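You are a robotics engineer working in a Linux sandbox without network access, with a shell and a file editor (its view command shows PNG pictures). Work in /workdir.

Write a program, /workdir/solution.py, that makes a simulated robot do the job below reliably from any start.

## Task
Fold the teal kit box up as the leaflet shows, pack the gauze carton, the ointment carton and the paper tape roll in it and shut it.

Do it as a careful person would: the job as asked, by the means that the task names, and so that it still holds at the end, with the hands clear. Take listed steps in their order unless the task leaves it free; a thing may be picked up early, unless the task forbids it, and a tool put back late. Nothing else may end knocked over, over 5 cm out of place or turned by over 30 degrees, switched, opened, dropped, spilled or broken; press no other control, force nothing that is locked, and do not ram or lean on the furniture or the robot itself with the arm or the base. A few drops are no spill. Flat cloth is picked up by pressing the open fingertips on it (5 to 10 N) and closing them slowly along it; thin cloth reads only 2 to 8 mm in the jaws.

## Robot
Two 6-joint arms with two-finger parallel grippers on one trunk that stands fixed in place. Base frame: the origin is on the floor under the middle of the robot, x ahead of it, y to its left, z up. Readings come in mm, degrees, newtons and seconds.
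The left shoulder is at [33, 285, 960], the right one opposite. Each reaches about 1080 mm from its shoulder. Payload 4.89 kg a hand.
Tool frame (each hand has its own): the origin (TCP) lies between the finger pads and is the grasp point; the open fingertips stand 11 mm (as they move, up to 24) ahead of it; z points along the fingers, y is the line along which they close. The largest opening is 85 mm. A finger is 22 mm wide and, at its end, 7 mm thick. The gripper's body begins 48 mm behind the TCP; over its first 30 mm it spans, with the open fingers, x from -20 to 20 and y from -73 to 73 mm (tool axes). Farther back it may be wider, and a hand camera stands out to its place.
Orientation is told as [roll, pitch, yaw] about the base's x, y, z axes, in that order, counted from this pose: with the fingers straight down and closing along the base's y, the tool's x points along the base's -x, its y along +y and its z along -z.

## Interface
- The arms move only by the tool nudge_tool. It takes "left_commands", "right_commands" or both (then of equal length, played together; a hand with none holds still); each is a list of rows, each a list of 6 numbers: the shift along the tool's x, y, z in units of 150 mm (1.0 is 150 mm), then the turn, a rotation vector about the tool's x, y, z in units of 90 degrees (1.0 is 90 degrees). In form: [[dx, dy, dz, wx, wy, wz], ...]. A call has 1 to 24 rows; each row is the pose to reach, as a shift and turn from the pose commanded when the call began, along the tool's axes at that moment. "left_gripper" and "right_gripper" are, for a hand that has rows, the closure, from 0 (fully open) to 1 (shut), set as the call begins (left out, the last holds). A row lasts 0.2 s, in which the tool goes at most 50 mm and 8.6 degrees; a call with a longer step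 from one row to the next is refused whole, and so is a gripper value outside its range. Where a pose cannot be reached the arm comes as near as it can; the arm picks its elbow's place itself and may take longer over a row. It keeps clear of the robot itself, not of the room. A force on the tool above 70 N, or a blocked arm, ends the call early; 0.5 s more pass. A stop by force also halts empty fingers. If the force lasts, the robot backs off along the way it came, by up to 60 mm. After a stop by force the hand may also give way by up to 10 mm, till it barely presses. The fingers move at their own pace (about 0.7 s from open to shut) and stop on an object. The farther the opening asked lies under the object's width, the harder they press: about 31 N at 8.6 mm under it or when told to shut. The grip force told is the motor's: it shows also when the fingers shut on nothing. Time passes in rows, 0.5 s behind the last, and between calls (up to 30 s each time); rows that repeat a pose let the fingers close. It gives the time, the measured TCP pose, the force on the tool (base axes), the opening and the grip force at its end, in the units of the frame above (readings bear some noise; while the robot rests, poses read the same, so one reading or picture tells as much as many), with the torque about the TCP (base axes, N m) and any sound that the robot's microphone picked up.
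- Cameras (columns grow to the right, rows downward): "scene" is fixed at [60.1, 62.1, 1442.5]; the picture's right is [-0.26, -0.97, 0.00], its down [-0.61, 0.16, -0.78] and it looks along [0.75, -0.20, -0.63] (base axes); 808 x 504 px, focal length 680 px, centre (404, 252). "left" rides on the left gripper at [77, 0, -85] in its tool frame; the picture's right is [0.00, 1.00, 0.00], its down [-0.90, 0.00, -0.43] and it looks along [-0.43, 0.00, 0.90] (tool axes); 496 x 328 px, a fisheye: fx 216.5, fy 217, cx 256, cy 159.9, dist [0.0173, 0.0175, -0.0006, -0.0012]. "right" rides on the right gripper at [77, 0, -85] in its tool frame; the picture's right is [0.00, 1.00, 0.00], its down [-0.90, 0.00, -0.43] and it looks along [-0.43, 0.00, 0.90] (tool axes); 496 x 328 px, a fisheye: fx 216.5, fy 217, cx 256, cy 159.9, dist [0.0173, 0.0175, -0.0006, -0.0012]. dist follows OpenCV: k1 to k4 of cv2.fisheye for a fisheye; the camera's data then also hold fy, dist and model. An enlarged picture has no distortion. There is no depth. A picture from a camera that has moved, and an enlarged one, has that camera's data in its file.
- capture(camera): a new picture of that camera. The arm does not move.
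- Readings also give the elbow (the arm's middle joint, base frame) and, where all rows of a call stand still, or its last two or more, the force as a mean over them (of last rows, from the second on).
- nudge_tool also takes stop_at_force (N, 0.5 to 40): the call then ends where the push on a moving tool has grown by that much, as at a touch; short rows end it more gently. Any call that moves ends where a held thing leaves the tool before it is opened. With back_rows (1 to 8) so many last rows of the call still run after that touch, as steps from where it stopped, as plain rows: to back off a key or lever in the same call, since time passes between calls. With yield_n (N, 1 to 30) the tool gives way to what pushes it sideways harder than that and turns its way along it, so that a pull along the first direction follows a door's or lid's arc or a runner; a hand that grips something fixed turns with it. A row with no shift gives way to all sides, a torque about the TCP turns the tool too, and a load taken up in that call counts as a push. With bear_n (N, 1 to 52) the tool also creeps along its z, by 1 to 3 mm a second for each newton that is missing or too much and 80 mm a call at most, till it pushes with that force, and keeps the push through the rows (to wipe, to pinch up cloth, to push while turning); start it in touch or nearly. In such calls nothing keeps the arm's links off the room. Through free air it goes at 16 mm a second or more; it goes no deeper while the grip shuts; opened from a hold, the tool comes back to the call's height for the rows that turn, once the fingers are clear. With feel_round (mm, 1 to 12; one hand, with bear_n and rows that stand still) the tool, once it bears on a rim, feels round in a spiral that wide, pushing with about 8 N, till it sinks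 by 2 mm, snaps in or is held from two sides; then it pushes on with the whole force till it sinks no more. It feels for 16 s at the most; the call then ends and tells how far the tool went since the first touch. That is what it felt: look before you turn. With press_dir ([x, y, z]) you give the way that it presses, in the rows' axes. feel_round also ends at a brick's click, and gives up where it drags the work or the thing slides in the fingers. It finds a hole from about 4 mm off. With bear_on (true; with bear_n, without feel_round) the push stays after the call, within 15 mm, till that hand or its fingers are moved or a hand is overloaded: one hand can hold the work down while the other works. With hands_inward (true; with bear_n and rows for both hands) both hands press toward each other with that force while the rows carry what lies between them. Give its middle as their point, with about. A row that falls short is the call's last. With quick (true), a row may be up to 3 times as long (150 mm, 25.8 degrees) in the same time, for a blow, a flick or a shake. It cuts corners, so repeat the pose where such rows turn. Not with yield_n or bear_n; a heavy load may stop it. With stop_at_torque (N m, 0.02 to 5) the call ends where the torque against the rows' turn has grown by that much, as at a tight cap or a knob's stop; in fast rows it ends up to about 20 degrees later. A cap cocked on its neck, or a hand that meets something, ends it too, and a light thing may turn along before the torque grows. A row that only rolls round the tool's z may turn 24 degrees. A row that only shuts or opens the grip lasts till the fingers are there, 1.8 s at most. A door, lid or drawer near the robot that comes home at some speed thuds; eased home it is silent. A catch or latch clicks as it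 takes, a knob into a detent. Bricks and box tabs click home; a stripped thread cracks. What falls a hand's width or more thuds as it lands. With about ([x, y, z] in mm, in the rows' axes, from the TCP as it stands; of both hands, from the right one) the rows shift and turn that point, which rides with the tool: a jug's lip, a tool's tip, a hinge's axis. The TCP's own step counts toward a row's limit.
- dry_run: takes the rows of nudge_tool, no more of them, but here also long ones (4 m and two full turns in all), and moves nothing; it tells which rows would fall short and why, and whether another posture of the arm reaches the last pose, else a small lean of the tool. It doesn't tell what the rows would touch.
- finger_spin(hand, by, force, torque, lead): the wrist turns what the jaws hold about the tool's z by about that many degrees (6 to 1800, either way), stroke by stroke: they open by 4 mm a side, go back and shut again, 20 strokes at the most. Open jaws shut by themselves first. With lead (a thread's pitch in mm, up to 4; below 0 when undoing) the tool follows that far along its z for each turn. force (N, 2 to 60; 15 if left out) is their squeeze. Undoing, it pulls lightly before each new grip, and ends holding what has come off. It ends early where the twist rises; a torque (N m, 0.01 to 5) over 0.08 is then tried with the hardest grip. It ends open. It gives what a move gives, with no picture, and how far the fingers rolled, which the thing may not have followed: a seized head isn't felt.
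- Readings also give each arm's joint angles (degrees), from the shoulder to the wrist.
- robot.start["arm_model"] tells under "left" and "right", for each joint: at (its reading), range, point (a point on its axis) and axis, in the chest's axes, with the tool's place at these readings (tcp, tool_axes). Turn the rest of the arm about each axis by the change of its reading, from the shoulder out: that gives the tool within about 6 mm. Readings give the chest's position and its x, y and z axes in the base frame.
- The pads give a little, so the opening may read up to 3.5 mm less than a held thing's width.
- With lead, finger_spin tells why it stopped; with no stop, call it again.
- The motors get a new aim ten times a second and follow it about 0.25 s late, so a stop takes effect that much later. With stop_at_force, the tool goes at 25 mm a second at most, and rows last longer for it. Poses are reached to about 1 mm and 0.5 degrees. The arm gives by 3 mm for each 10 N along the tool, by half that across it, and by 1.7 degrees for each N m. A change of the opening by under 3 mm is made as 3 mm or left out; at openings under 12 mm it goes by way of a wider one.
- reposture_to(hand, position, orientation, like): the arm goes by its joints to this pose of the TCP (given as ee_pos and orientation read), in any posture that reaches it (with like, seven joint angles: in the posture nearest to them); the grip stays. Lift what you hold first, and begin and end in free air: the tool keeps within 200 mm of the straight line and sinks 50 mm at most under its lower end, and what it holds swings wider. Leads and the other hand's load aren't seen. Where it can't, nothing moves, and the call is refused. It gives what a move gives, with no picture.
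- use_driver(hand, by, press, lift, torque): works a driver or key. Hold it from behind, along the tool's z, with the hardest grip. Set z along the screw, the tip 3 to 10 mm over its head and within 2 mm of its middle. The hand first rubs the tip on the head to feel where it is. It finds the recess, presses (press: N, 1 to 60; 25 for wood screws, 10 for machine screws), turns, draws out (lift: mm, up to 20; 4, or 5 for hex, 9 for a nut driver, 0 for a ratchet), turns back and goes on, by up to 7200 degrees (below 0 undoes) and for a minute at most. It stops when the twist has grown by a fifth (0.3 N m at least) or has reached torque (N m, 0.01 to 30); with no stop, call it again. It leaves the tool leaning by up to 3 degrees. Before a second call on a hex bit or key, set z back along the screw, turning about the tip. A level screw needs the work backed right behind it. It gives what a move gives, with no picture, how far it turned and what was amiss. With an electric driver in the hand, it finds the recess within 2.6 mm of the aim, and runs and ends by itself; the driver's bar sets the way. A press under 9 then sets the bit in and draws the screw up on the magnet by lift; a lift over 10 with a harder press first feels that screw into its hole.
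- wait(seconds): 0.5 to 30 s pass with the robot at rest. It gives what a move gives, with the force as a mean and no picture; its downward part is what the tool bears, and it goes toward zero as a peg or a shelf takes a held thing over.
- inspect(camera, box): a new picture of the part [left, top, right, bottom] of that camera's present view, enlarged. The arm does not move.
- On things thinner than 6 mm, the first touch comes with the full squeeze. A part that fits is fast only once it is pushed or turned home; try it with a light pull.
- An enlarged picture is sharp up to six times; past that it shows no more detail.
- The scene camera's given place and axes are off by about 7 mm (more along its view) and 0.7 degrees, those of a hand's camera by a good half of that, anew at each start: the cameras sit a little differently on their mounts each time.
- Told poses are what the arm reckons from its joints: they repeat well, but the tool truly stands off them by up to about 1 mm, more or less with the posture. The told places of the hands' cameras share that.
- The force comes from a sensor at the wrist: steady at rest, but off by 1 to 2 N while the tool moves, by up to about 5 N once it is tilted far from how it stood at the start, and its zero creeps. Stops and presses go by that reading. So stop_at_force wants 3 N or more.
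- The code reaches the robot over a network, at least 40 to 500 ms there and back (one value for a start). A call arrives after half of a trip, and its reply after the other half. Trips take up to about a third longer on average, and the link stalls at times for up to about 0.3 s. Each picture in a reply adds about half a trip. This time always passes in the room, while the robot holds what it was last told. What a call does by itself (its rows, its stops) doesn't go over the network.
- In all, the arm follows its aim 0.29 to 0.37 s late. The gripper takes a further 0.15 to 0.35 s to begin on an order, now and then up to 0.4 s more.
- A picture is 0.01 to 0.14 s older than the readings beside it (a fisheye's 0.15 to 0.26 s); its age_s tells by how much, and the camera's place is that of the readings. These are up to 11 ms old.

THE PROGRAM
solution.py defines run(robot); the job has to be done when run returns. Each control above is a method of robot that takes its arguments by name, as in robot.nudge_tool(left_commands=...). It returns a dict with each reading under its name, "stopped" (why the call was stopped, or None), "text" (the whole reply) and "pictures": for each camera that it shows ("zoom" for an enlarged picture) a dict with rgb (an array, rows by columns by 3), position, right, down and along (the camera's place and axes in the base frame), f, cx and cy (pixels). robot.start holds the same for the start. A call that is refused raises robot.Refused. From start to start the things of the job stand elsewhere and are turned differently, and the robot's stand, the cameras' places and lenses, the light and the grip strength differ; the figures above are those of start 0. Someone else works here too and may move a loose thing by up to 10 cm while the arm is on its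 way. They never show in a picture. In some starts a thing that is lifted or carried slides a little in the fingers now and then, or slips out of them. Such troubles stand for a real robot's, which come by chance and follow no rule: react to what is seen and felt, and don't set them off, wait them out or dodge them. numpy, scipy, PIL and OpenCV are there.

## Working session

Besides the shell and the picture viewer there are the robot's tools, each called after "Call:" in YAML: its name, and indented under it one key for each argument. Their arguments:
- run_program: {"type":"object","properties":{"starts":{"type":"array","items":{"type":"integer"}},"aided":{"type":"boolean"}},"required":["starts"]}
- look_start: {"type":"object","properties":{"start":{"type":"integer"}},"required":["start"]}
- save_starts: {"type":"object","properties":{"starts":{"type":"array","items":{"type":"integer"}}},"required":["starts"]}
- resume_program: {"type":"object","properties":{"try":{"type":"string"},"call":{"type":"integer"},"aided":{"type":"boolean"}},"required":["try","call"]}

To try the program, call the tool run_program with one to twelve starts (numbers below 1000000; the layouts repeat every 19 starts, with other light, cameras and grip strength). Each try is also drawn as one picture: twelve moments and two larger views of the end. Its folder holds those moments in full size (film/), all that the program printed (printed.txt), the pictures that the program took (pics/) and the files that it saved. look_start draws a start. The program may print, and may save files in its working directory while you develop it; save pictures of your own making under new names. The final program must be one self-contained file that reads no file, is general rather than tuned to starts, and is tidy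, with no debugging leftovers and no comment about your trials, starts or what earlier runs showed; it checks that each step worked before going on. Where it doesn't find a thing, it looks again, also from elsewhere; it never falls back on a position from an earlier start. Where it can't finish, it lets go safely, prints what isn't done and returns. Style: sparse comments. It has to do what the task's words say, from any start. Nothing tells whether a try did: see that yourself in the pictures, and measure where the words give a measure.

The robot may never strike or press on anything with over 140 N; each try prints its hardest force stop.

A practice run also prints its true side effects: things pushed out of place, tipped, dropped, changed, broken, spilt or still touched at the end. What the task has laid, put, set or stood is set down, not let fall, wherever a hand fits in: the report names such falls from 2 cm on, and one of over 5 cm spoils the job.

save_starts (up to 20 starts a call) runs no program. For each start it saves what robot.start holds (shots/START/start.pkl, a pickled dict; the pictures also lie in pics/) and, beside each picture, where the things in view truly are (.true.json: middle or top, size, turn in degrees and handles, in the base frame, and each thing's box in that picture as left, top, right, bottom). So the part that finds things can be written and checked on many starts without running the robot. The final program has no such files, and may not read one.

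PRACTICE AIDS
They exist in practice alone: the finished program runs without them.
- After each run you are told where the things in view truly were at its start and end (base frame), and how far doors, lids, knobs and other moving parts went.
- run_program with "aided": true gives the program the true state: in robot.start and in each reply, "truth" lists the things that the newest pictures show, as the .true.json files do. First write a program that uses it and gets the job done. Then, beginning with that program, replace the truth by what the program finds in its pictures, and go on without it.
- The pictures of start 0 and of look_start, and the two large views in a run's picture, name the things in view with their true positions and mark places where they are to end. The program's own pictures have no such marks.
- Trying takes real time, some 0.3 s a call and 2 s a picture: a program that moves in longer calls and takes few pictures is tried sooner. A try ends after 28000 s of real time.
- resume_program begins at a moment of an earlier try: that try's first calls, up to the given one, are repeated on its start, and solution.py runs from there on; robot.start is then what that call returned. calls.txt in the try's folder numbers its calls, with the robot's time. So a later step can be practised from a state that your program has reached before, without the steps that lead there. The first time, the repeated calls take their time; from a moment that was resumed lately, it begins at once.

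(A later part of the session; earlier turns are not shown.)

Call:
run_program:
  starts: [155,156,157,158,159,160,161,162,163,164,165,166]

```text
start 155: the program ran to its end; ended at 1383 s after 588 calls; force stops 0; side effects: none; picture: runs/105_start155/film.png
truly, at the start (base frame, mm): teal kit box middle [751.0, -277.0, 741.0], turned 50.0 degrees; gauze carton middle [889.0, -529.0, 751.0], turned -103.0 degrees; teal kit box inside top [750.0, -276.0, 743.0], turned 50.0 degrees; ointment carton middle [1030.0, -400.0, 750.0], turned -166.0 degrees; paper tape roll middle [512.0, 142.0, 749.0], turned -93.0 degrees; teal kit box left back ear middle [602.0, -304.0, 741.0], turned to 0.0 degrees (shut 90.0, open 0.0); teal kit box lid flap middle [535.0, -99.0, 741.0], turned to 0.0 degrees (shut 90.0, open 0.0); teal kit box left side middle [677.0, -366.0, 741.0], turned to 0.0 degrees (shut 90.0, open 0.0); teal kit box right lid wing middle [668.0, -72.0, 741.0], turned to 0.0 degrees (shut 90.0, open 0.0); teal kit box left lid wing middle [534.0, -235.0, 741.0], turned to 0.0 degrees (shut 90.0, open 0.0); teal kit box lid middle [604.0, -155.0, 741.0], turned to 0.0 degrees (shut 90.0, open 0.0); leaflet middle [862.0, -47.0, 873.0], turned -42.0 degrees; teal kit box left front ear middle [754.0, -430.0, 741.0], turned to -0.0 degrees (shut 90.0, open 0.0); teal kit box right back ear middle [749.0, -126.0, 741.0], turned to 0.0 degrees (shut 90.0, open 0.0); teal kit box back wall middle [675.0, -215.0, 741.0], turned to -0.0 degrees (shut 90.0, open 0.0)
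truly, at the end (base frame, mm): teal kit box middle [626.0, -248.0, 741.0], turned -140.0 degrees; gauze carton middle [635.0, -213.0, 754.0], turned -50.0 degrees; teal kit box inside top [627.0, -250.0, 743.0], turned -140.0 degrees; ointment carton middle [667.0, -278.0, 753.0], turned -139.0 degrees; paper tape roll middle [596.0, -262.0, 752.0], turned 128.0 degrees; teal kit box right lid wing middle [564.0, -306.0, 772.0], turned to 96.1 degrees (shut 90.0, open 0.0); teal kit box right side middle [556.0, -308.0, 766.0], turned to 89.3 degrees (shut 90.0, open 0.0)
truly, parts that move: teal kit box left back ear turns from 90 (shut) to 0 (open) degrees: 0 at the start, -42.1 to 155.4 on the way, 90 at the end; teal kit box lid flap turns from 90 (shut) to 0 (open) degrees: 0 at the start, 0 to 108.8 on the way, 87.7 at the end; teal kit box left side turns from 90 (shut) to 0 (open) degrees: 0 at the start, 0 to 150 on the way, 90.2 at the end; teal kit box right lid wing turns from 90 (shut) to 0 (open) degrees: 0 at the start, 0 to 160.8 on the way, 96.1 at the end; teal kit box left lid wing turns from 90 (shut) to 0 (open) degrees: 0 at the start, 0 to 166.5 on the way, 99.6 at the end; teal kit box lid turns from 90 (shut) to 0 (open) degrees: 0 at the start, -2.7 to 91.8 on the way, 91.8 at the end; teal kit box left front ear turns from 90 (shut) to 0 (open) degrees: -0 at the start, -42.1 to 155 on the way, 89.6 at the end; teal kit box right back ear turns from 90 (shut) to 0 (open) degrees: 0 at the start, -23 to 155.5 on the way, 90 at the end
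The ointment carton has to be taken anew: the fingers are empty.
The box is folded, packed and shut.

start 156: the program ran to its end; ended at 1266 s after 580 calls; force stops 0; side effects: none; picture: runs/105_start156/film.png
truly, at the start (base frame, mm): teal kit box middle [702.0, -165.0, 741.0], turned -154.0 degrees; gauze carton middle [1035.0, -276.0, 751.0], turned -159.0 degrees; teal kit box inside top [703.0, -167.0, 743.0], turned -154.0 degrees; ointment carton middle [947.0, -488.0, 750.0], turned -118.0 degrees; paper tape roll middle [535.0, 17.0, 749.0], turned -116.0 degrees; teal kit box inner wall middle [635.0, -28.0, 741.0], turned to -0.0 degrees (shut 90.0, open 0.0); teal kit box wall top middle [647.0, -52.0, 741.0], turned to -0.0 degrees (shut 90.0, open 0.0); teal kit box front wall middle [659.0, -77.0, 741.0], turned to -0.0 degrees (shut 90.0, open 0.0); teal kit box left front ear middle [762.0, -25.0, 741.0], turned to -0.0 degrees (shut 90.0, open 0.0); teal kit box right back ear middle [641.0, -304.0, 741.0], turned to 0.0 degrees (shut 90.0, open 0.0); teal kit box right side middle [598.0, -216.0, 741.0], turned to 0.0 degrees (shut 90.0, open 0.0); teal kit box right lid wing middle [693.0, -386.0, 741.0], turned to 0.0 degrees (shut 90.0, open 0.0); teal kit box right front ear middle [554.0, -126.0, 741.0], turned to -0.0 degrees (shut 90.0, open 0.0); teal kit box left side middle [806.0, -115.0, 741.0], turned to 0.0 degrees (shut 90.0, open 0.0); leaflet middle [961.0, 16.0, 873.0], turned -45.0 degrees; teal kit box back wall middle [745.0, -254.0, 741.0], turned to -0.0 degrees (shut 90.0, open 0.0)
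truly, at the end (base frame, mm): teal kit box middle [559.0, -40.0, 741.0], turned -139.0 degrees; gauze carton middle [570.0, -6.0, 754.0], turned -49.0 degrees; teal kit box inside top [560.0, -41.0, 743.0], turned -139.0 degrees; ointment carton middle [593.0, -70.0, 753.0], turned -139.0 degrees; paper tape roll middle [523.0, -59.0, 752.0], turned 72.0 degrees
truly, parts that move: teal kit box inner wall turns from 90 (shut) to 0 (open) degrees: -0 at the start, -0.1 to 109.4 on the way, 95.9 at the end; teal kit box wall top turns from 90 (shut) to 0 (open) degrees: -0 at the start, -0 to 98.6 on the way, 83.2 at the end; teal kit box front wall turns from 90 (shut) to 0 (open) degrees: -0 at the start, -0 to 90.6 on the way, 89.4 at the end; teal kit box left front ear turns from 90 (shut) to 0 (open) degrees: -0 at the start, -34.1 to 154.6 on the way, 89.6 at the end; teal kit box right back ear turns from 90 (shut) to 0 (open) degrees: 0 at the start, -45.7 to 154.2 on the way, 90.6 at the end; teal kit box right side turns from 90 (shut) to 0 (open) degrees: 0 at the start, 0 to 150.9 on the way, 90.3 at the end; teal kit box right lid wing turns from 90 (shut) to 0 (open) degrees: 0 at the start, 0 to 160.4 on the way, 95.8 at the end; teal kit box right front ear turns from 90 (shut) to 0 (open) degrees: -0 at the start, -45.7 to 152.5 on the way, 89.6 at the end
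The gauze carton has to be taken anew: the fingers are empty.
The box is folded, packed and shut.

start 157: the program ran to its end; ended at 1446 s after 634 calls; force stops 0; side effects: none; picture: runs/105_start157/film.png
truly, at the start (base frame, mm): teal kit box middle [658.0, -115.0, 741.0], turned -145.0 degrees; gauze carton middle [851.0, -414.0, 751.0], turned 4.0 degrees; teal kit box inside top [659.0, -116.0, 743.0], turned -145.0 degrees; ointment carton middle [1011.0, -366.0, 750.0], turned -116.0 degrees; paper tape roll middle [417.0, 71.0, 749.0], turned -15.0 degrees; teal kit box right back ear middle [619.0, -261.0, 741.0], turned to 0.0 degrees (shut 90.0, open 0.0); teal kit box right lid wing middle [683.0, -334.0, 741.0], turned to 0.0 degrees (shut 90.0, open 0.0); teal kit box inner wall middle [570.0, 10.0, 741.0], turned to 0.0 degrees (shut 90.0, open 0.0); teal kit box wall top middle [586.0, -12.0, 741.0], turned to -0.0 degrees (shut 90.0, open 0.0); teal kit box front wall middle [601.0, -34.0, 741.0], turned to -0.0 degrees (shut 90.0, open 0.0); teal kit box right side middle [563.0, -181.0, 741.0], turned to 0.0 degrees (shut 90.0, open 0.0); teal kit box left front ear middle [695.0, 34.0, 741.0], turned to -0.0 degrees (shut 90.0, open 0.0); teal kit box right front ear middle [506.0, -99.0, 741.0], turned to -0.0 degrees (shut 90.0, open 0.0); teal kit box lid middle [768.0, -271.0, 741.0], turned to 0.0 degrees (shut 90.0, open 0.0); teal kit box back wall middle [714.0, -195.0, 741.0], turned to -0.0 degrees (shut 90.0, open 0.0); teal kit box left side middle [752.0, -48.0, 741.0], turned to 0.0 degrees (shut 90.0, open 0.0)
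truly, at the end (base frame, mm): teal kit box middle [582.0, -134.0, 741.0], turned -138.0 degrees; gauze carton middle [590.0, -99.0, 754.0], turned 132.0 degrees; teal kit box inside top [583.0, -135.0, 743.0], turned -138.0 degrees; ointment carton middle [618.0, -163.0, 753.0], turned -138.0 degrees; paper tape roll middle [553.0, -147.0, 752.0], turned -3.0 degrees
truly, parts that move: teal kit box right back ear turns from 90 (shut) to 0 (open) degrees: 0 at the start, -43.2 to 154.4 on the way, 90.4 at the end; teal kit box right lid wing turns from 90 (shut) to 0 (open) degrees: 0 at the start, 0 to 160.5 on the way, 95.9 at the end; teal kit box inner wall turns from 90 (shut) to 0 (open) degrees: 0 at the start, 0 to 109 on the way, 94.7 at the end; teal kit box wall top turns from 90 (shut) to 0 (open) degrees: -0 at the start, -0 to 98.5 on the way, 84.4 at the end; teal kit box front wall turns from 90 (shut) to 0 (open) degrees: -0 at the start, -0 to 90.7 on the way, 89.4 at the end; teal kit box right side turns from 90 (shut) to 0 (open) degrees: 0 at the start, 0 to 150.3 on the way, 90.1 at the end; teal kit box left front ear turns from 90 (shut) to 0 (open) degrees: -0 at the start, -40.8 to 155.5 on the way, 89.6 at the end; teal kit box right front ear turns from 90 (shut) to 0 (open) degrees: -0 at the start, -43.3 to 153.7 on the way, 89.6 at the end
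The box is folded, packed and shut.

start 158: the program ran to its end; ended at 1155 s after 549 calls; force stops 0; side effects: none; picture: runs/105_start158/film.png
truly, at the start (base frame, mm): teal kit box middle [658.0, 308.0, 741.0], turned -110.0 degrees; gauze carton middle [1040.0, 215.0, 751.0], turned 32.0 degrees; teal kit box inside top [660.0, 307.0, 743.0], turned -110.0 degrees; ointment carton middle [1008.0, 353.0, 750.0], turned 58.0 degrees; paper tape roll middle [430.0, 224.0, 749.0], turned -3.0 degrees; teal kit box right side middle [618.0, 199.0, 741.0], turned to 0.0 degrees (shut 90.0, open 0.0); teal kit box right back ear middle [710.0, 165.0, 741.0], turned to 0.0 degrees (shut 90.0, open 0.0); teal kit box inner wall middle [515.0, 361.0, 741.0], turned to 0.0 degrees (shut 90.0, open 0.0); teal kit box right front ear middle [525.0, 234.0, 741.0], turned to -0.0 degrees (shut 90.0, open 0.0); teal kit box left front ear middle [605.0, 451.0, 741.0], turned to -0.0 degrees (shut 90.0, open 0.0); teal kit box wall top middle [541.0, 351.0, 741.0], turned to -0.0 degrees (shut 90.0, open 0.0); teal kit box front wall middle [566.0, 342.0, 741.0], turned to -0.0 degrees (shut 90.0, open 0.0); teal kit box right lid wing middle [804.0, 141.0, 741.0], turned to 0.0 degrees (shut 90.0, open 0.0); leaflet middle [749.0, 594.0, 873.0], turned 1.0 degrees; teal kit box left side middle [699.0, 416.0, 741.0], turned to 0.0 degrees (shut 90.0, open 0.0); teal kit box back wall middle [751.0, 273.0, 741.0], turned to -0.0 degrees (shut 90.0, open 0.0)
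truly, at the end (base frame, mm): teal kit box middle [565.0, 269.0, 741.0], turned -96.0 degrees; gauze carton middle [550.0, 301.0, 754.0], turned -7.0 degrees; teal kit box inside top [567.0, 269.0, 743.0], turned -96.0 degrees; ointment carton middle [614.0, 258.0, 753.0], turned -96.0 degrees; teal kit box wall top middle [495.0, 277.0, 790.0], turned to 83.4 degrees (shut 90.0, open 0.0); teal kit box lid flap middle [503.0, 276.0, 772.0], turned to 87.7 degrees (shut 90.0, open 0.0); teal kit box front wall middle [491.0, 277.0, 766.0], turned to 89.4 degrees (shut 90.0, open 0.0); teal kit box inner wall middle [498.0, 276.0, 767.0], turned to 95.7 degrees (shut 90.0, open 0.0); teal kit box left lid wing middle [578.0, 354.0, 772.0], turned to 94.2 degrees (shut 90.0, open 0.0); teal kit box lid middle [572.0, 269.0, 790.0], turned to 91.8 degrees (shut 90.0, open 0.0); teal kit box left side middle [575.0, 361.0, 766.0], turned to 89.3 degrees (shut 90.0, open 0.0); teal kit box right front ear middle [488.0, 215.0, 766.0], turned to 89.6 degrees (shut 90.0, open 0.0)
truly, parts that move: teal kit box right side turns from 90 (shut) to 0 (open) degrees: 0 at the start, -0.2 to 150.9 on the way, 90 at the end; teal kit box right back ear turns from 90 (shut) to 0 (open) degrees: 0 at the start, -45.7 to 152.3 on the way, 89.5 at the end; teal kit box inner wall turns from 90 (shut) to 0 (open) degrees: 0 at the start, 0 to 109.3 on the way, 95.7 at the end; teal kit box right front ear turns from 90 (shut) to 0 (open) degrees: -0 at the start, -45.8 to 162.1 on the way, 89.6 at the end; teal kit box left front ear turns from 90 (shut) to 0 (open) degrees: -0 at the start, -25.6 to 156.8 on the way, 89.6 at the end; teal kit box wall top turns from 90 (shut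) to 0 (open) degrees: -0 at the start, -0 to 97.1 on the way, 83.4 at the end; teal kit box front wall turns from 90 (shut) to 0 (open) degrees: -0 at the start, -0 to 90.9 on the way, 89.4 at the end; teal kit box right lid wing turns from 90 (shut) to 0 (open) degrees: 0 at the start, 0 to 160.3 on the way, 95.7 at the end
The box is folded, packed and shut.

start 159: the program ran to its end; ended at 1286 s after 541 calls; force stops 0; side effects: none; picture: runs/105_start159/film.png
truly, at the start (base frame, mm): teal kit box middle [678.0, -135.0, 741.0], turned -134.0 degrees; gauze carton middle [1075.0, -367.0, 751.0], turned -148.0 degrees; teal kit box inside top [679.0, -136.0, 743.0], turned -134.0 degrees; ointment carton middle [970.0, -339.0, 750.0], turned 92.0 degrees; paper tape roll middle [483.0, 8.0, 749.0], turned -152.0 degrees; teal kit box left front ear middle [687.0, 17.0, 741.0], turned to -0.0 degrees (shut 90.0, open 0.0); teal kit box inner wall middle [569.0, -29.0, 741.0], turned to 0.0 degrees (shut 90.0, open 0.0); teal kit box wall top middle [588.0, -48.0, 741.0], turned to -0.0 degrees (shut 90.0, open 0.0); teal kit box front wall middle [608.0, -67.0, 741.0], turned to -0.0 degrees (shut 90.0, open 0.0); teal kit box right back ear middle [668.0, -286.0, 741.0], turned to 0.0 degrees (shut 90.0, open 0.0); teal kit box left side middle [759.0, -52.0, 741.0], turned to 0.0 degrees (shut 90.0, open 0.0); teal kit box right lid wing middle [745.0, -346.0, 741.0], turned to 0.0 degrees (shut 90.0, open 0.0); teal kit box right side middle [598.0, -218.0, 741.0], turned to 0.0 degrees (shut 90.0, open 0.0); leaflet middle [919.0, -18.0, 873.0], turned -48.0 degrees; teal kit box right front ear middle [526.0, -149.0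, 741.0], turned to -0.0 degrees (shut 90.0, open 0.0); teal kit box lid middle [816.0, -268.0, 741.0], turned to 0.0 degrees (shut 90.0, open 0.0)
truly, at the end (base frame, mm): teal kit box middle [647.0, -197.0, 741.0], turned -140.0 degrees; gauze carton middle [657.0, -163.0, 754.0], turned -50.0 degrees; teal kit box inside top [648.0, -198.0, 743.0], turned -140.0 degrees; ointment carton middle [683.0, -227.0, 753.0], turned 40.0 degrees; paper tape roll middle [618.0, -211.0, 752.0], turned 38.0 degrees
truly, parts that move: teal kit box left front ear turns from 90 (shut) to 0 (open) degrees: -0 at the start, -21.8 to 155.5 on the way, 89.6 at the end; teal kit box inner wall turns from 90 (shut) to 0 (open) degrees: 0 at the start, 0 to 108.8 on the way, 95.5 at the end; teal kit box wall top turns from 90 (shut) to 0 (open) degrees: -0 at the start, -0 to 98.7 on the way, 83.6 at the end; teal kit box front wall turns from 90 (shut) to 0 (open) degrees: -0 at the start, -0 to 90.7 on the way, 89.4 at the end; teal kit box right back ear turns from 90 (shut) to 0 (open) degrees: 0 at the start, -48.9 to 153.2 on the way, 89.7 at the end; teal kit box left side turns from 90 (shut) to 0 (open) degrees: 0 at the start, 0 to 143.9 on the way, 88.9 at the end; teal kit box right lid wing turns from 90 (shut) to 0 (open) degrees: 0 at the start, 0 to 161.3 on the way, 96.4 at the end; teal kit box right side turns from 90 (shut) to 0 (open) degrees: 0 at the start, 0 to 151.8 on the way, 90.5 at the end
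The box is folded, packed and shut.

start 160: the program ran to its end; ended at 1291 s after 568 calls; force stops 0; side effects: none; picture: runs/105_start160/film.png
truly, at the start (base frame, mm): teal kit box middle [763.0, -186.0, 741.0], turned -126.0 degrees; gauze carton middle [871.0, -464.0, 751.0], turned 9.0 degrees; teal kit box inside top [764.0, -187.0, 743.0], turned -126.0 degrees; ointment carton middle [1028.0, -454.0, 750.0], turned 164.0 degrees; paper tape roll middle [563.0, 143.0, 749.0], turned 117.0 degrees; teal kit box inner wall middle [638.0, -98.0, 741.0], turned to 0.0 degrees (shut 90.0, open 0.0); teal kit box wall top middle [660.0, -113.0, 741.0], turned to -0.0 degrees (shut 90.0, open 0.0); teal kit box left front ear middle [748.0, -34.0, 741.0], turned to -0.0 degrees (shut 90.0, open 0.0); teal kit box front wall middle [683.0, -129.0, 741.0], turned to -0.0 degrees (shut 90.0, open 0.0); teal kit box right front ear middle [614.0, -222.0, 741.0], turned to -0.0 degrees (shut 90.0, open 0.0); teal kit box right back ear middle [775.0, -337.0, 741.0], turned to 0.0 degrees (shut 90.0, open 0.0); teal kit box right side middle [695.0, -281.0, 741.0], turned to 0.0 degrees (shut 90.0, open 0.0); teal kit box left side middle [830.0, -92.0, 741.0], turned to 0.0 degrees (shut 90.0, open 0.0); teal kit box right lid wing middle [860.0, -385.0, 741.0], turned to 0.0 degrees (shut 90.0, open 0.0); leaflet middle [951.0, 29.0, 873.0], turned -46.0 degrees
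truly, at the end (base frame, mm): teal kit box middle [558.0, -37.0, 741.0], turned -141.0 degrees; gauze carton middle [568.0, -5.0, 754.0], turned 130.0 degrees; teal kit box inside top [559.0, -39.0, 743.0], turned -141.0 degrees; ointment carton middle [592.0, -67.0, 753.0], turned -141.0 degrees; paper tape roll middle [521.0, -56.0, 752.0], turned -53.0 degrees
truly, parts that move: teal kit box inner wall turns from 90 (shut) to 0 (open) degrees: 0 at the start, 0 to 109 on the way, 94.9 at the end; teal kit box wall top turns from 90 (shut) to 0 (open) degrees: -0 at the start, -0 to 98.5 on the way, 84.2 at the end; teal kit box left front ear turns from 90 (shut) to 0 (open) degrees: -0 at the start, -41.9 to 153.1 on the way, 89.6 at the end; teal kit box front wall turns from 90 (shut) to 0 (open) degrees: -0 at the start, -0 to 90.6 on the way, 89.4 at the end; teal kit box right front ear turns from 90 (shut) to 0 (open) degrees: -0 at the start, -40.1 to 154 on the way, 89.6 at the end; teal kit box right back ear turns from 90 (shut) to 0 (open) degrees: 0 at the start, -40 to 155.8 on the way, 89.5 at the end; teal kit box right side turns from 90 (shut) to 0 (open) degrees: 0 at the start, 0 to 149.4 on the way, 90.1 at the end; teal kit box left side turns from 90 (shut) to 0 (open) degrees: 0 at the start, 0 to 149.9 on the way, 90 at the end
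The box is folded, packed and shut.

start 161: the program ran to its end; ended at 1768 s after 734 calls; force stops 0; side effects: none; picture: runs/105_start161/film.png
truly, at the start (base frame, mm): teal kit box middle [627.0, -231.0, 741.0], turned -130.0 degrees; gauze carton middle [1020.0, -331.0, 751.0], turned -65.0 degrees; teal kit box inside top [628.0, -232.0, 743.0], turned -130.0 degrees; ointment carton middle [965.0, -560.0, 750.0], turned 39.0 degrees; paper tape roll middle [572.0, 0.0, 749.0], turned 17.0 degrees; teal kit box left front ear middle [625.0, -79.0, 741.0], turned to -0.0 degrees (shut 90.0, open 0.0); teal kit box inner wall middle [510.0, -133.0, 741.0], turned to 0.0 degrees (shut 90.0, open 0.0); teal kit box wall top middle [531.0, -151.0, 741.0], turned to -0.0 degrees (shut 90.0, open 0.0); teal kit box front wall middle [552.0, -168.0, 741.0], turned to -0.0 degrees (shut 90.0, open 0.0); teal kit box left side middle [702.0, -143.0, 741.0], turned to 0.0 degrees (shut 90.0, open 0.0); leaflet middle [869.0, -36.0, 873.0], turned -45.0 degrees; teal kit box right back ear middle [628.0, -383.0, 741.0], turned to 0.0 degrees (shut 90.0, open 0.0); teal kit box right lid wing middle [708.0, -437.0, 741.0], turned to 0.0 degrees (shut 90.0, open 0.0); teal kit box right front ear middle [476.0, -256.0, 741.0], turned to -0.0 degrees (shut 90.0, open 0.0); teal kit box right side middle [553.0, -320.0, 741.0], turned to 0.0 degrees (shut 90.0, open 0.0); teal kit box left back ear middle [776.0, -206.0, 741.0], turned to 0.0 degrees (shut 90.0, open 0.0)
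truly, at the end (base frame, mm): teal kit box middle [624.0, -247.0, 741.0], turned -139.0 degrees; teal kit box inside top [625.0, -248.0, 743.0], turned -139.0 degrees; teal kit box right lid wing middle [562.0, -307.0, 769.0], turned to 94.2 degrees (shut 90.0, open 0.0); teal kit box right side middle [555.0, -307.0, 766.0], turned to 90.2 degrees (shut 90.0, open 0.0)
truly, parts that move: teal kit box left front ear turns from 90 (shut) to 0 (open) degrees: -0 at the start, -24.6 to 154.2 on the way, 89.6 at the end; teal kit box inner wall turns from 90 (shut) to 0 (open) degrees: 0 at the start, 0 to 108.8 on the way, 95.4 at the end; teal kit box wall top turns from 90 (shut) to 0 (open) degrees: -0 at the start, -0 to 98.6 on the way, 83.7 at the end; teal kit box front wall turns from 90 (shut) to 0 (open) degrees: -0 at the start, -0 to 90.7 on the way, 89.4 at the end; teal kit box left side turns from 90 (shut) to 0 (open) degrees: 0 at the start, 0 to 144.9 on the way, 89.4 at the end; teal kit box right back ear turns from 90 (shut) to 0 (open) degrees: 0 at the start, -42 to 156.4 on the way, 92.2 at the end; teal kit box right lid wing turns from 90 (shut) to 0 (open) degrees: 0 at the start, 0 to 158.2 on the way, 94.2 at the end; teal kit box right front ear turns from 90 (shut) to 0 (open) degrees: -0 at the start, -42.1 to 158.7 on the way, 89.6 at the end
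The box is folded, packed and shut.

start 162: the program ran to its end; ended at 1340 s after 528 calls; force stops 0; side effects: none; picture: runs/105_start162/film.png
truly, at the start (base frame, mm): teal kit box middle [741.0, -39.0, 741.0], turned -121.0 degrees; gauze carton middle [941.0, -324.0, 751.0], turned -172.0 degrees; teal kit box inside top [743.0, -40.0, 743.0], turned -121.0 degrees; ointment carton middle [1051.0, -279.0, 750.0], turned -91.0 degrees; paper tape roll middle [619.0, 198.0, 749.0], turned -60.0 degrees; teal kit box right back ear middle [765.0, -188.0, 741.0], turned to 0.0 degrees (shut 90.0, open 0.0); teal kit box right lid wing middle [853.0, -230.0, 741.0], turned to 0.0 degrees (shut 90.0, open 0.0); teal kit box left front ear middle [716.0, 112.0, 741.0], turned to -0.0 degrees (shut 90.0, open 0.0); teal kit box right side middle [681.0, -138.0, 741.0], turned to 0.0 degrees (shut 90.0, open 0.0); teal kit box inner wall middle [611.0, 41.0, 741.0], turned to 0.0 degrees (shut 90.0, open 0.0); teal kit box wall top middle [634.0, 27.0, 741.0], turned to -0.0 degrees (shut 90.0, open 0.0); teal kit box front wall middle [658.0, 12.0, 741.0], turned to -0.0 degrees (shut 90.0, open 0.0); teal kit box left side middle [802.0, 60.0, 741.0], turned to 0.0 degrees (shut 90.0, open 0.0); teal kit box right front ear middle [596.0, -85.0, 741.0], turned to -0.0 degrees (shut 90.0, open 0.0); teal kit box back wall middle [825.0, -90.0, 741.0], turned to -0.0 degrees (shut 90.0, open 0.0); teal kit box lid middle [905.0, -138.0, 741.0], turned to 0.0 degrees (shut 90.0, open 0.0)
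truly, at the end (base frame, mm): teal kit box middle [672.0, -9.0, 741.0], turned -140.0 degrees; gauze carton middle [683.0, 24.0, 754.0], turned -50.0 degrees; teal kit box inside top [673.0, -10.0, 743.0], turned -140.0 degrees; ointment carton middle [713.0, -39.0, 753.0], turned -140.0 degrees; paper tape roll middle [643.0, -22.0, 752.0], turned 161.0 degrees
truly, parts that move: teal kit box right back ear turns from 90 (shut) to 0 (open) degrees: 0 at the start, -31 to 155 on the way, 91.2 at the end; teal kit box right lid wing turns from 90 (shut) to 0 (open) degrees: 0 at the start, 0 to 159.5 on the way, 95.3 at the end; teal kit box left front ear turns from 90 (shut) to 0 (open) degrees: -0 at the start, -27.9 to 153.2 on the way, 89.6 at the end; teal kit box right side turns from 90 (shut) to 0 (open) degrees: 0 at the start, 0 to 147.4 on the way, 89.4 at the end; teal kit box inner wall turns from 90 (shut) to 0 (open) degrees: 0 at the start, 0 to 109.1 on the way, 95.3 at the end; teal kit box wall top turns from 90 (shut) to 0 (open) degrees: -0 at the start, -0 to 97.3 on the way, 83.8 at the end; teal kit box front wall turns from 90 (shut) to 0 (open) degrees: -0 at the start, -0 to 90.7 on the way, 89.4 at the end; teal kit box left side turns from 90 (shut) to 0 (open) degrees: 0 at the start, 0 to 146.6 on the way, 89.3 at the end
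The box is folded, packed and shut.

start 163: the program ran to its end; ended at 1153 s after 505 calls; force stops 0; side effects: none; picture: runs/105_start163/film.png
truly, at the start (base frame, mm): teal kit box middle [676.0, -82.0, 741.0], turned -139.0 degrees; gauze carton middle [1066.0, -436.0, 751.0], turned 68.0 degrees; teal kit box inside top [678.0, -83.0, 743.0], turned -139.0 degrees; ointment carton middle [950.0, -342.0, 750.0], turned -176.0 degrees; paper tape roll middle [559.0, 224.0, 749.0], turned 135.0 degrees; teal kit box inner wall middle [576.0, 33.0, 741.0], turned to 0.0 degrees (shut 90.0, open 0.0); teal kit box wall top middle [594.0, 13.0, 741.0], turned to -0.0 degrees (shut 90.0, open 0.0); teal kit box front wall middle [612.0, -8.0, 741.0], turned to -0.0 degrees (shut 90.0, open 0.0); teal kit box left front ear middle [698.0, 69.0, 741.0], turned to -0.0 degrees (shut 90.0, open 0.0); teal kit box right lid wing middle [724.0, -298.0, 741.0], turned to 0.0 degrees (shut 90.0, open 0.0); teal kit box right front ear middle [524.0, -82.0, 741.0], turned to -0.0 degrees (shut 90.0, open 0.0); teal kit box right back ear middle [653.0, -232.0, 741.0], turned to 0.0 degrees (shut 90.0, open 0.0); teal kit box left side middle [764.0, -6.0, 741.0], turned to 0.0 degrees (shut 90.0, open 0.0); teal kit box lid flap middle [860.0, -294.0, 741.0], turned to 0.0 degrees (shut 90.0, open 0.0); teal kit box lid middle [802.0, -227.0, 741.0], turned to 0.0 degrees (shut 90.0, open 0.0); teal kit box right side middle [589.0, -158.0, 741.0], turned to 0.0 degrees (shut 90.0, open 0.0)
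truly, at the end (base frame, mm): teal kit box middle [542.0, -19.0, 741.0], turned -140.0 degrees; gauze carton middle [551.0, 14.0, 754.0], turned -138.0 degrees; teal kit box inside top [543.0, -21.0, 743.0], turned -140.0 degrees; ointment carton middle [577.0, -47.0, 753.0], turned -140.0 degrees; paper tape roll middle [506.0, -37.0, 752.0], turned 146.0 degrees
truly, parts that move: teal kit box inner wall turns from 90 (shut) to 0 (open) degrees: 0 at the start, 0 to 108.6 on the way, 95.5 at the end; teal kit box wall top turns from 90 (shut) to 0 (open) degrees: -0 at the start, -0 to 98.7 on the way, 83.6 at the end; teal kit box front wall turns from 90 (shut) to 0 (open) degrees: -0 at the start, -0 to 90.6 on the way, 89.4 at the end; teal kit box left front ear turns from 90 (shut) to 0 (open) degrees: -0 at the start, -28.3 to 153.1 on the way, 89.6 at the end; teal kit box right lid wing turns from 90 (shut) to 0 (open) degrees: 0 at the start, 0 to 161.9 on the way, 96.8 at the end; teal kit box right front ear turns from 90 (shut) to 0 (open) degrees: -0 at the start, -45.2 to 153.3 on the way, 89.6 at the end; teal kit box right back ear turns from 90 (shut) to 0 (open) degrees: 0 at the start, -45.2 to 154.8 on the way, 91 at the end; teal kit box left side turns from 90 (shut) to 0 (open) degrees: 0 at the start, 0 to 146.8 on the way, 90 at the end
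The box is folded, packed and shut.

start 164: the program ran to its end; ended at 1582 s after 631 calls; force stops 0; side effects: none; picture: runs/105_start164/film.png
truly, at the start (base frame, mm): teal kit box middle [641.0, 252.0, 741.0], turned -114.0 degrees; gauze carton middle [1068.0, 381.0, 751.0], turned -3.0 degrees; teal kit box inside top [643.0, 252.0, 743.0], turned -114.0 degrees; ointment carton middle [1007.0, 240.0, 750.0], turned -10.0 degrees; paper tape roll middle [393.0, 419.0, 749.0], turned -30.0 degrees; teal kit box right side middle [594.0, 147.0, 741.0], turned to 0.0 degrees (shut 90.0, open 0.0); leaflet middle [690.0, 539.0, 873.0], turned 0.0 degrees; teal kit box right back ear middle [683.0, 107.0, 741.0], turned to 0.0 degrees (shut 90.0, open 0.0); teal kit box right front ear middle [503.0, 187.0, 741.0], turned to -0.0 degrees (shut 90.0, open 0.0); teal kit box right lid wing middle [776.0, 77.0, 741.0], turned to 0.0 degrees (shut 90.0, open 0.0); teal kit box left front ear middle [597.0, 398.0, 741.0], turned to -0.0 degrees (shut 90.0, open 0.0); teal kit box inner wall middle [502.0, 314.0, 741.0], turned to -0.0 degrees (shut 90.0, open 0.0); teal kit box back wall middle [731.0, 212.0, 741.0], turned to -0.0 degrees (shut 90.0, open 0.0); teal kit box wall top middle [526.0, 303.0, 741.0], turned to -0.0 degrees (shut 90.0, open 0.0); teal kit box front wall middle [551.0, 292.0, 741.0], turned to -0.0 degrees (shut 90.0, open 0.0); teal kit box lid middle [816.0, 174.0, 741.0], turned to -0.0 degrees (shut 90.0, open 0.0)
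truly, at the end (base frame, mm): teal kit box middle [556.0, 221.0, 741.0], turned -96.0 degrees; gauze carton middle [545.0, 254.0, 754.0], turned -2.0 degrees; teal kit box inside top [558.0, 221.0, 743.0], turned -96.0 degrees; ointment carton middle [605.0, 225.0, 753.0], turned 85.0 degrees; paper tape roll middle [535.0, 192.0, 752.0], turned -77.0 degrees; teal kit box wall top middle [485.0, 228.0, 790.0], turned to 85.6 degrees (shut 90.0, open 0.0); teal kit box lid flap middle [493.0, 227.0, 769.0], turned to 86.5 degrees (shut 90.0, open 0.0); teal kit box front wall middle [482.0, 228.0, 766.0], turned to 89.4 degrees (shut 90.0, open 0.0); teal kit box inner wall middle [489.0, 228.0, 766.0], turned to 93.6 degrees (shut 90.0, open 0.0); teal kit box lid middle [563.0, 220.0, 789.0], turned to 93.1 degrees (shut 90.0, open 0.0); teal kit box left lid wing middle [569.0, 306.0, 771.0], turned to 94.6 degrees (shut 90.0, open 0.0); teal kit box left side middle [565.0, 312.0, 766.0], turned to 90.3 degrees (shut 90.0, open 0.0); teal kit box right front ear middle [479.0, 166.0, 765.0], turned to 89.6 degrees (shut 90.0, open 0.0)
truly, parts that move: teal kit box right side turns from 90 (shut) to 0 (open) degrees: 0 at the start, 0 to 149.7 on the way, 90.1 at the end; teal kit box right back ear turns from 90 (shut) to 0 (open) degrees: 0 at the start, -41.2 to 154.5 on the way, 89.4 at the end; teal kit box right front ear turns from 90 (shut) to 0 (open) degrees: -0 at the start, -41.2 to 158.3 on the way, 89.6 at the end; teal kit box right lid wing turns from 90 (shut) to 0 (open) degrees: 0 at the start, 0 to 159.9 on the way, 95.5 at the end; teal kit box left front ear turns from 90 (shut) to 0 (open) degrees: -0 at the start, -59.6 to 152.4 on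 the way, 89.6 at the end; teal kit box inner wall turns from 90 (shut) to 0 (open) degrees: -0 at the start, -0 to 108.9 on the way, 93.6 at the end; teal kit box back wall turns from 90 (shut) to 0 (open) degrees: -0 at the start, -0.1 to 90.6 on the way, 87.4 at the end; teal kit box wall top turns from 90 (shut) to 0 (open) degrees: -0 at the start, -0 to 98.6 on the way, 85.6 at the end
The box is folded, packed and shut.

start 165: the program ran to its end; ended at 1208 s after 578 calls; force stops 0; side effects: none; picture: runs/105_start165/film.png
truly, at the start (base frame, mm): teal kit box middle [720.0, -155.0, 741.0], turned -162.0 degrees; gauze carton middle [932.0, -473.0, 751.0], turned 27.0 degrees; teal kit box inside top [720.0, -157.0, 743.0], turned -162.0 degrees; ointment carton middle [1054.0, -425.0, 750.0], turned -90.0 degrees; paper tape roll middle [671.0, 200.0, 749.0], turned -13.0 degrees; teal kit box inner wall middle [672.0, -11.0, 741.0], turned to -0.0 degrees (shut 90.0, open 0.0); teal kit box wall top middle [680.0, -36.0, 741.0], turned to -0.0 degrees (shut 90.0, open 0.0); teal kit box front wall middle [689.0, -62.0, 741.0], turned to -0.0 degrees (shut 90.0, open 0.0); teal kit box right front ear middle [579.0, -97.0, 741.0], turned to -0.0 degrees (shut 90.0, open 0.0); teal kit box left front ear middle [798.0, -24.0, 741.0], turned to -0.0 degrees (shut 90.0, open 0.0); teal kit box right back ear middle [641.0, -284.0, 741.0], turned to 0.0 degrees (shut 90.0, open 0.0); teal kit box right lid wing middle [681.0, -373.0, 741.0], turned to 0.0 degrees (shut 90.0, open 0.0); teal kit box right side middle [610.0, -192.0, 741.0], turned to 0.0 degrees (shut 90.0, open 0.0); leaflet middle [949.0, 25.0, 873.0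], turned -47.0 degrees; teal kit box left side middle [829.0, -119.0, 741.0], turned to 0.0 degrees (shut 90.0, open 0.0); teal kit box back wall middle [750.0, -249.0, 741.0], turned to -0.0 degrees (shut 90.0, open 0.0)
truly, at the end (base frame, mm): teal kit box middle [566.0, -37.0, 741.0], turned -142.0 degrees; gauze carton middle [578.0, -6.0, 754.0], turned 129.0 degrees; teal kit box inside top [567.0, -38.0, 743.0], turned -142.0 degrees
truly, parts that move: teal kit box inner wall turns from 90 (shut) to 0 (open) degrees: -0 at the start, -0 to 109.2 on the way, 93.9 at the end; teal kit box wall top turns from 90 (shut) to 0 (open) degrees: -0 at the start, -0 to 98.5 on the way, 85.2 at the end; teal kit box front wall turns from 90 (shut) to 0 (open) degrees: -0 at the start, -0 to 90.6 on the way, 89.4 at the end; teal kit box right front ear turns from 90 (shut) to 0 (open) degrees: -0 at the start, -48.6 to 154.8 on the way, 89.6 at the end; teal kit box left front ear turns from 90 (shut) to 0 (open) degrees: -0 at the start, -32.4 to 153.8 on the way, 89.6 at the end; teal kit box right back ear turns from 90 (shut) to 0 (open) degrees: 0 at the start, -48.5 to 154.2 on the way, 89.4 at the end; teal kit box right lid wing turns from 90 (shut) to 0 (open) degrees: 0 at the start, -0.9 to 160.4 on the way, 95.8 at the end; teal kit box right side turns from 90 (shut) to 0 (open) degrees: 0 at the start, 0 to 151.7 on the way, 90.2 at the end
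The ointment carton has to be taken anew: the fingers are empty.
The box is folded, packed and shut.

start 166: the program ran to its end; ended at 1193 s after 546 calls; force stops 0; side effects: none; picture: runs/105_start166/film.png
truly, at the start (base frame, mm): teal kit box middle [616.0, 319.0, 741.0], turned -107.0 degrees; gauze carton middle [959.0, 199.0, 751.0], turned -76.0 degrees; teal kit box inside top [618.0, 319.0, 743.0], turned -107.0 degrees; ointment carton middle [1077.0, 202.0, 750.0], turned -30.0 degrees; paper tape roll middle [368.0, 319.0, 749.0], turned -57.0 degrees; teal kit box inner wall middle [470.0, 365.0, 741.0], turned to 0.0 degrees (shut 90.0, open 0.0); teal kit box wall top middle [496.0, 357.0, 741.0], turned to -0.0 degrees (shut 90.0, open 0.0); teal kit box left front ear middle [555.0, 459.0, 741.0], turned to -0.0 degrees (shut 90.0, open 0.0); teal kit box front wall middle [522.0, 348.0, 741.0], turned to -0.0 degrees (shut 90.0, open 0.0); teal kit box left side middle [650.0, 430.0, 741.0], turned to 0.0 degrees (shut 90.0, open 0.0); teal kit box right front ear middle [486.0, 239.0, 741.0], turned to -0.0 degrees (shut 90.0, open 0.0); leaflet middle [735.0, 595.0, 873.0], turned 1.0 degrees; teal kit box right side middle [582.0, 209.0, 741.0], turned to 0.0 degrees (shut 90.0, open 0.0); teal kit box right back ear middle [675.0, 180.0, 741.0], turned to 0.0 degrees (shut 90.0, open 0.0); teal kit box left back ear middle [744.0, 400.0, 741.0], turned to 0.0 degrees (shut 90.0, open 0.0); teal kit box back wall middle [710.0, 290.0, 741.0], turned to -0.0 degrees (shut 90.0, open 0.0)
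truly, at the end (base frame, mm): teal kit box middle [565.0, 270.0, 741.0], turned -95.0 degrees; gauze carton middle [548.0, 304.0, 754.0], turned -95.0 degrees; teal kit box inside top [567.0, 269.0, 743.0], turned -95.0 degrees; ointment carton middle [614.0, 259.0, 753.0], turned -95.0 degrees; teal kit box wall top middle [495.0, 276.0, 790.0], turned to 85.1 degrees (shut 90.0, open 0.0); teal kit box lid flap middle [503.0, 275.0, 770.0], turned to 87.1 degrees (shut 90.0, open 0.0); teal kit box front wall middle [491.0, 277.0, 766.0], turned to 89.4 degrees (shut 90.0, open 0.0); teal kit box inner wall middle [499.0, 276.0, 766.0], turned to 94.0 degrees (shut 90.0, open 0.0); teal kit box left lid wing middle [577.0, 354.0, 772.0], turned to 95.7 degrees (shut 90.0, open 0.0); teal kit box lid middle [573.0, 269.0, 790.0], turned to 92.5 degrees (shut 90.0, open 0.0); teal kit box left side middle [574.0, 361.0, 766.0], turned to 90.3 degrees (shut 90.0, open 0.0)
truly, parts that move: teal kit box inner wall turns from 90 (shut) to 0 (open) degrees: 0 at the start, 0 to 108.9 on the way, 94 at the end; teal kit box wall top turns from 90 (shut) to 0 (open) degrees: -0 at the start, -0 to 98.6 on the way, 85.1 at the end; teal kit box left front ear turns from 90 (shut) to 0 (open) degrees: -0 at the start, -41.6 to 158.1 on the way, 89.6 at the end; teal kit box front wall turns from 90 (shut) to 0 (open) degrees: -0 at the start, -0 to 90.7 on the way, 89.4 at the end; teal kit box left side turns from 90 (shut) to 0 (open) degrees: 0 at the start, 0 to 149.9 on the way, 90.3 at the end; teal kit box right front ear turns from 90 (shut) to 0 (open) degrees: -0 at the start, -50.3 to 154.9 on the way, 89.6 at the end; teal kit box right side turns from 90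 (shut) to 0 (open) degrees: 0 at the start, -0.2 to 152.1 on the way, 90.5 at the end; teal kit box right back ear turns from 90 (shut) to 0 (open) degrees: 0 at the start, -50.2 to 152.7 on the way, 89.4 at the end
The gauze carton has to be taken anew: the fingers met something on their way down.
The box is folded, packed and shut.
```

```bash
cd /workdir && export OMP_NUM_THREADS=1; python t_end.py 105; cat t_end.py; ls runs/105_start161/pics | tail -60 | tr '\n' ' '; tail -60 runs/105_start161/calls.txt | cut -c1-100 | head -70
```

```text
import sys,glob,cv2,numpy as np
T=[]
for d in sorted(glob.glob(f'runs/{sys.argv[1]}_start*')):
    im=cv2.imread(d+'/film.png'); h=im.shape[0]
    t=cv2.resize(im[h-400:,:640],(480,300),interpolation=cv2.INTER_AREA); t=(255*(t/255)**.75).astype(np.uint8)
    cv2.putText(t,d.split('start')[1],(8,28),0,1,(0,255,255),2); T.append(t)
while len(T)%4: T.append(0*T[0])
cv2.imwrite('/tmp/ends.png',np.vstack([np.hstack(T[i:i+4]) for i in range(0,len(T),4)]))
723_zoom.json 723_zoom.png 724_zoom.json 724_zoom.png 725_left.json 725_left.png 726_zoom.json 726_zoom.png 727_zoom.json 727_zoom.png 728_left.json 728_left.png 729_zoom.json 729_zoom.png 730_zoom.json 730_zoom.png 731_left.json 731_left.png 733_zoom.json 733_zoom.png 734_zoom.json 734_zoom.png 735_left.json 735_left.png 736_zoom.json 736_zoom.png 741_zoom.json 741_zoom.png 742_zoom.json 742_zoom.png 743_zoom.json 743_zoom.png 756_zoom.json 756_zoom.png 757_zoom.json 757_zoom.png 758_zoom.json 758_zoom.png 763_left.json 763_left.png 765_left.json 765_left.png 769_right.json 769_right.png 773_right.json 773_right.png 776_scene.json 776_scene.png 779_zoom.json 779_zoom.png 780_zoom.json 780_zoom.png 781_zoom.json 781_zoom.png 786_zoom.json 786_zoom.png 787_zoom.json 787_zoom.png 788_zoom.json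 788_zoom.png 675 1636.0 s capture
676 1636.1 s inspect
677 1636.9 s inspect
678 1637.0 s capture
679 1637.2 s inspect
680 1637.9 s inspect
681 1638.2 s capture
682 1638.3 s inspect
683 1641.0 s nudge_tool
684 1644.6 s nudge_tool
685 1648.9 s nudge_tool
686 1650.6 s nudge_tool
687 1650.6 s inspect
688 1650.8 s inspect
689 1650.9 s inspect
690 1652.9 s nudge_tool
691 1655.0 s nudge_tool
692 1656.5 s nudge_tool
693 1659.1 s nudge_tool
694 1661.3 s nudge_tool
695 1666.8 s nudge_tool
696 1668.8 s nudge_tool
697 1671.5 s nudge_tool
698 1676.0 s nudge_tool
699 1679.4 s nudge_tool
700 1681.9 s nudge_tool
701 1685.3 s nudge_tool
702 1685.4 s inspect
703 1685.6 s inspect
704 1685.7 s inspect
705 1692.0 s nudge_tool
706 1696.7 s nudge_tool
707 1703.2 s nudge_tool
708 1704.5 s nudge_tool
709 1704.6 s capture
710 1709.5 s nudge_tool
711 1709.6 s capture
712 1714.5 s nudge_tool
713 1720.1 s nudge_tool
714 1721.4 s nudge_tool
715 1721.4 s capture
716 1727.0 s nudge_tool
717 1731.8 s nudge_tool
718 1731.9 s capture
719 1737.4 s nudge_tool
720 1738.3 s nudge_tool
721 1738.3 s capture
722 1746.7 s nudge_tool
723 1752.0 s nudge_tool
724 1752.0 s inspect
725 1752.2 s inspect
726 1752.3 s inspect
727 1754.6 s nudge_tool
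728 1758.6 s nudge_tool
729 1759.7 s nudge_tool
730 1762.0 s nudge_tool
731 1762.0 s inspect
732 1762.2 s inspect
733 1762.3 s inspect
734 1767.9 s nudge_tool
```

View /tmp/ends.png

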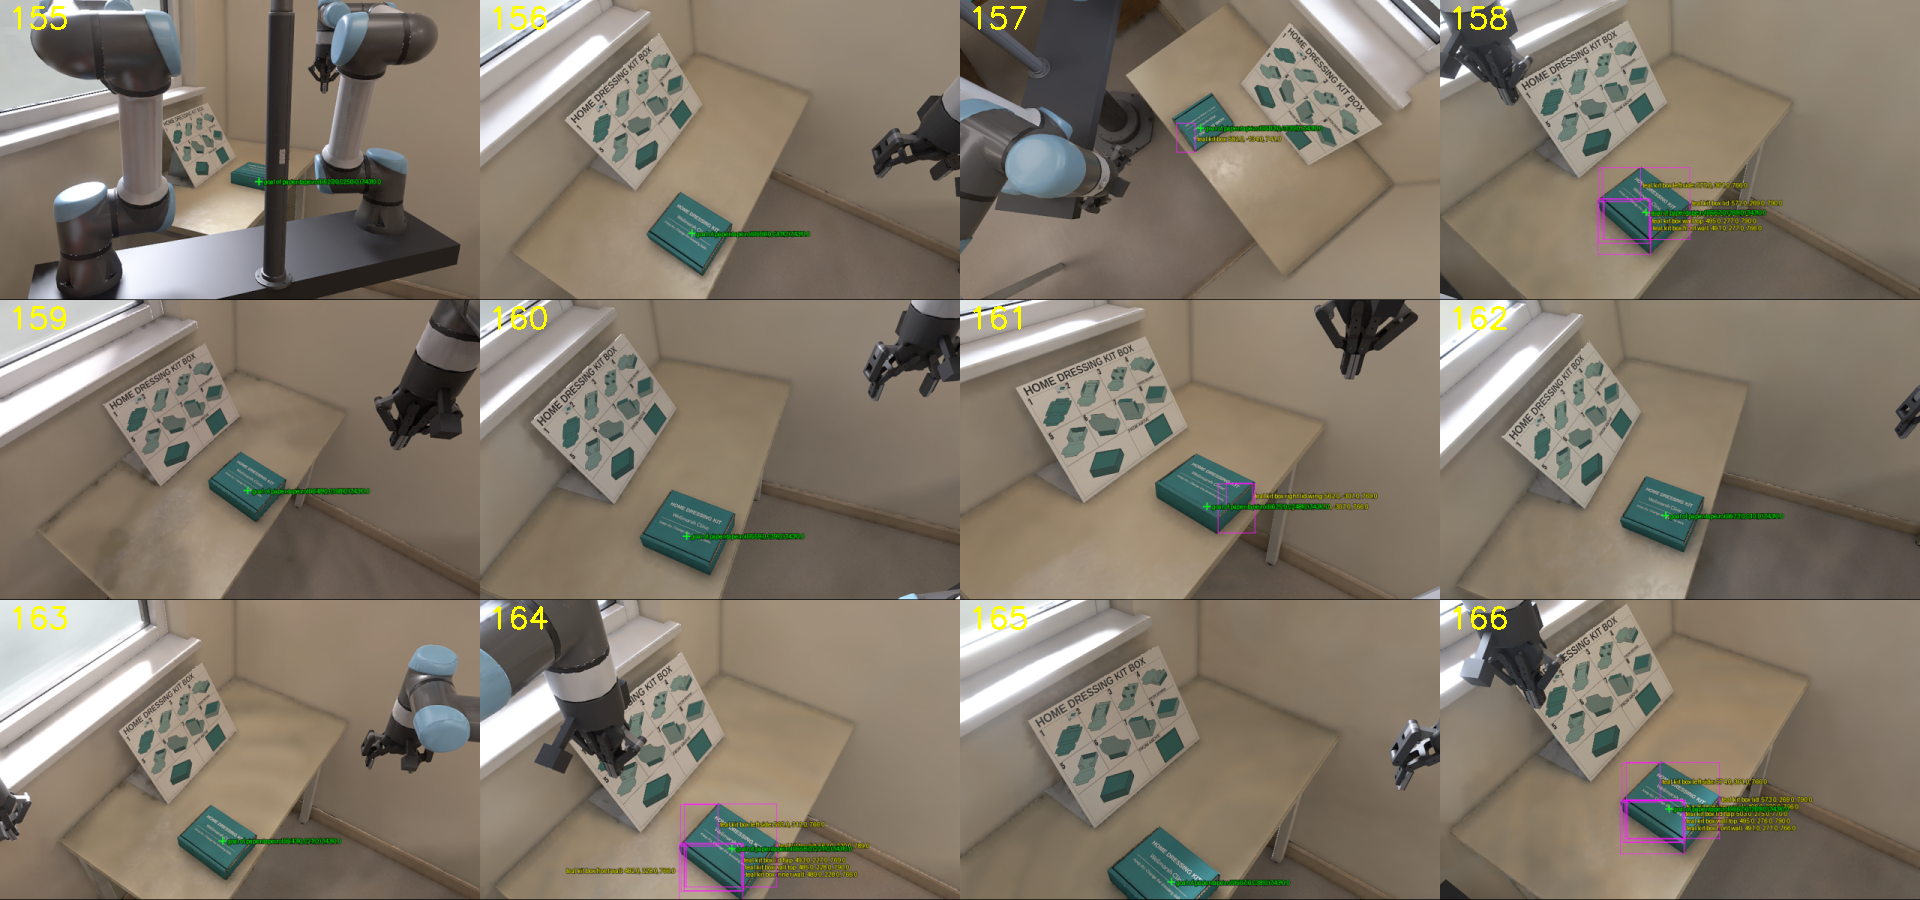

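```bash
cd /workdir && export OMP_NUM_THREADS=1 && cat > t_in.py <<'E'
import sys,glob,cv2,numpy as np,re
T=[]
for s in sys.argv[1:]:
    d=sorted(glob.glob(f'runs/*_start{s}'))[0]
    calls=[l.split()[3] for l in open(d+'/calls.txt') if len(l.split())>3]
    code=''.join('p' if c in('capture','inspect') else 'n' for c in calls)
    m=list(re.finditer('n{11,}',code))[-1]
    after=code[m.end():].count('p')
    pics=sorted(glob.glob(d+'/pics/*.png'),key=lambda f:int(f.split('/')[-1].split('_')[0]))
    col=[]
    for f in pics[-after-3:-after]:
        t=cv2.resize(cv2.imread(f),(320,220),interpolation=cv2.INTER_AREA); t=(255*(t/255)**.7).astype(np.uint8)
        cv2.putText(t,s,(8,22),0,.7,(0,255,255),2); col.append(t)
    T.append(np.vstack(col))
cv2.imwrite('/tmp/ins.png',np.hstack(T))
E
python t_in.py 150 154 158 161 165 166
```

```text
(no output)
```

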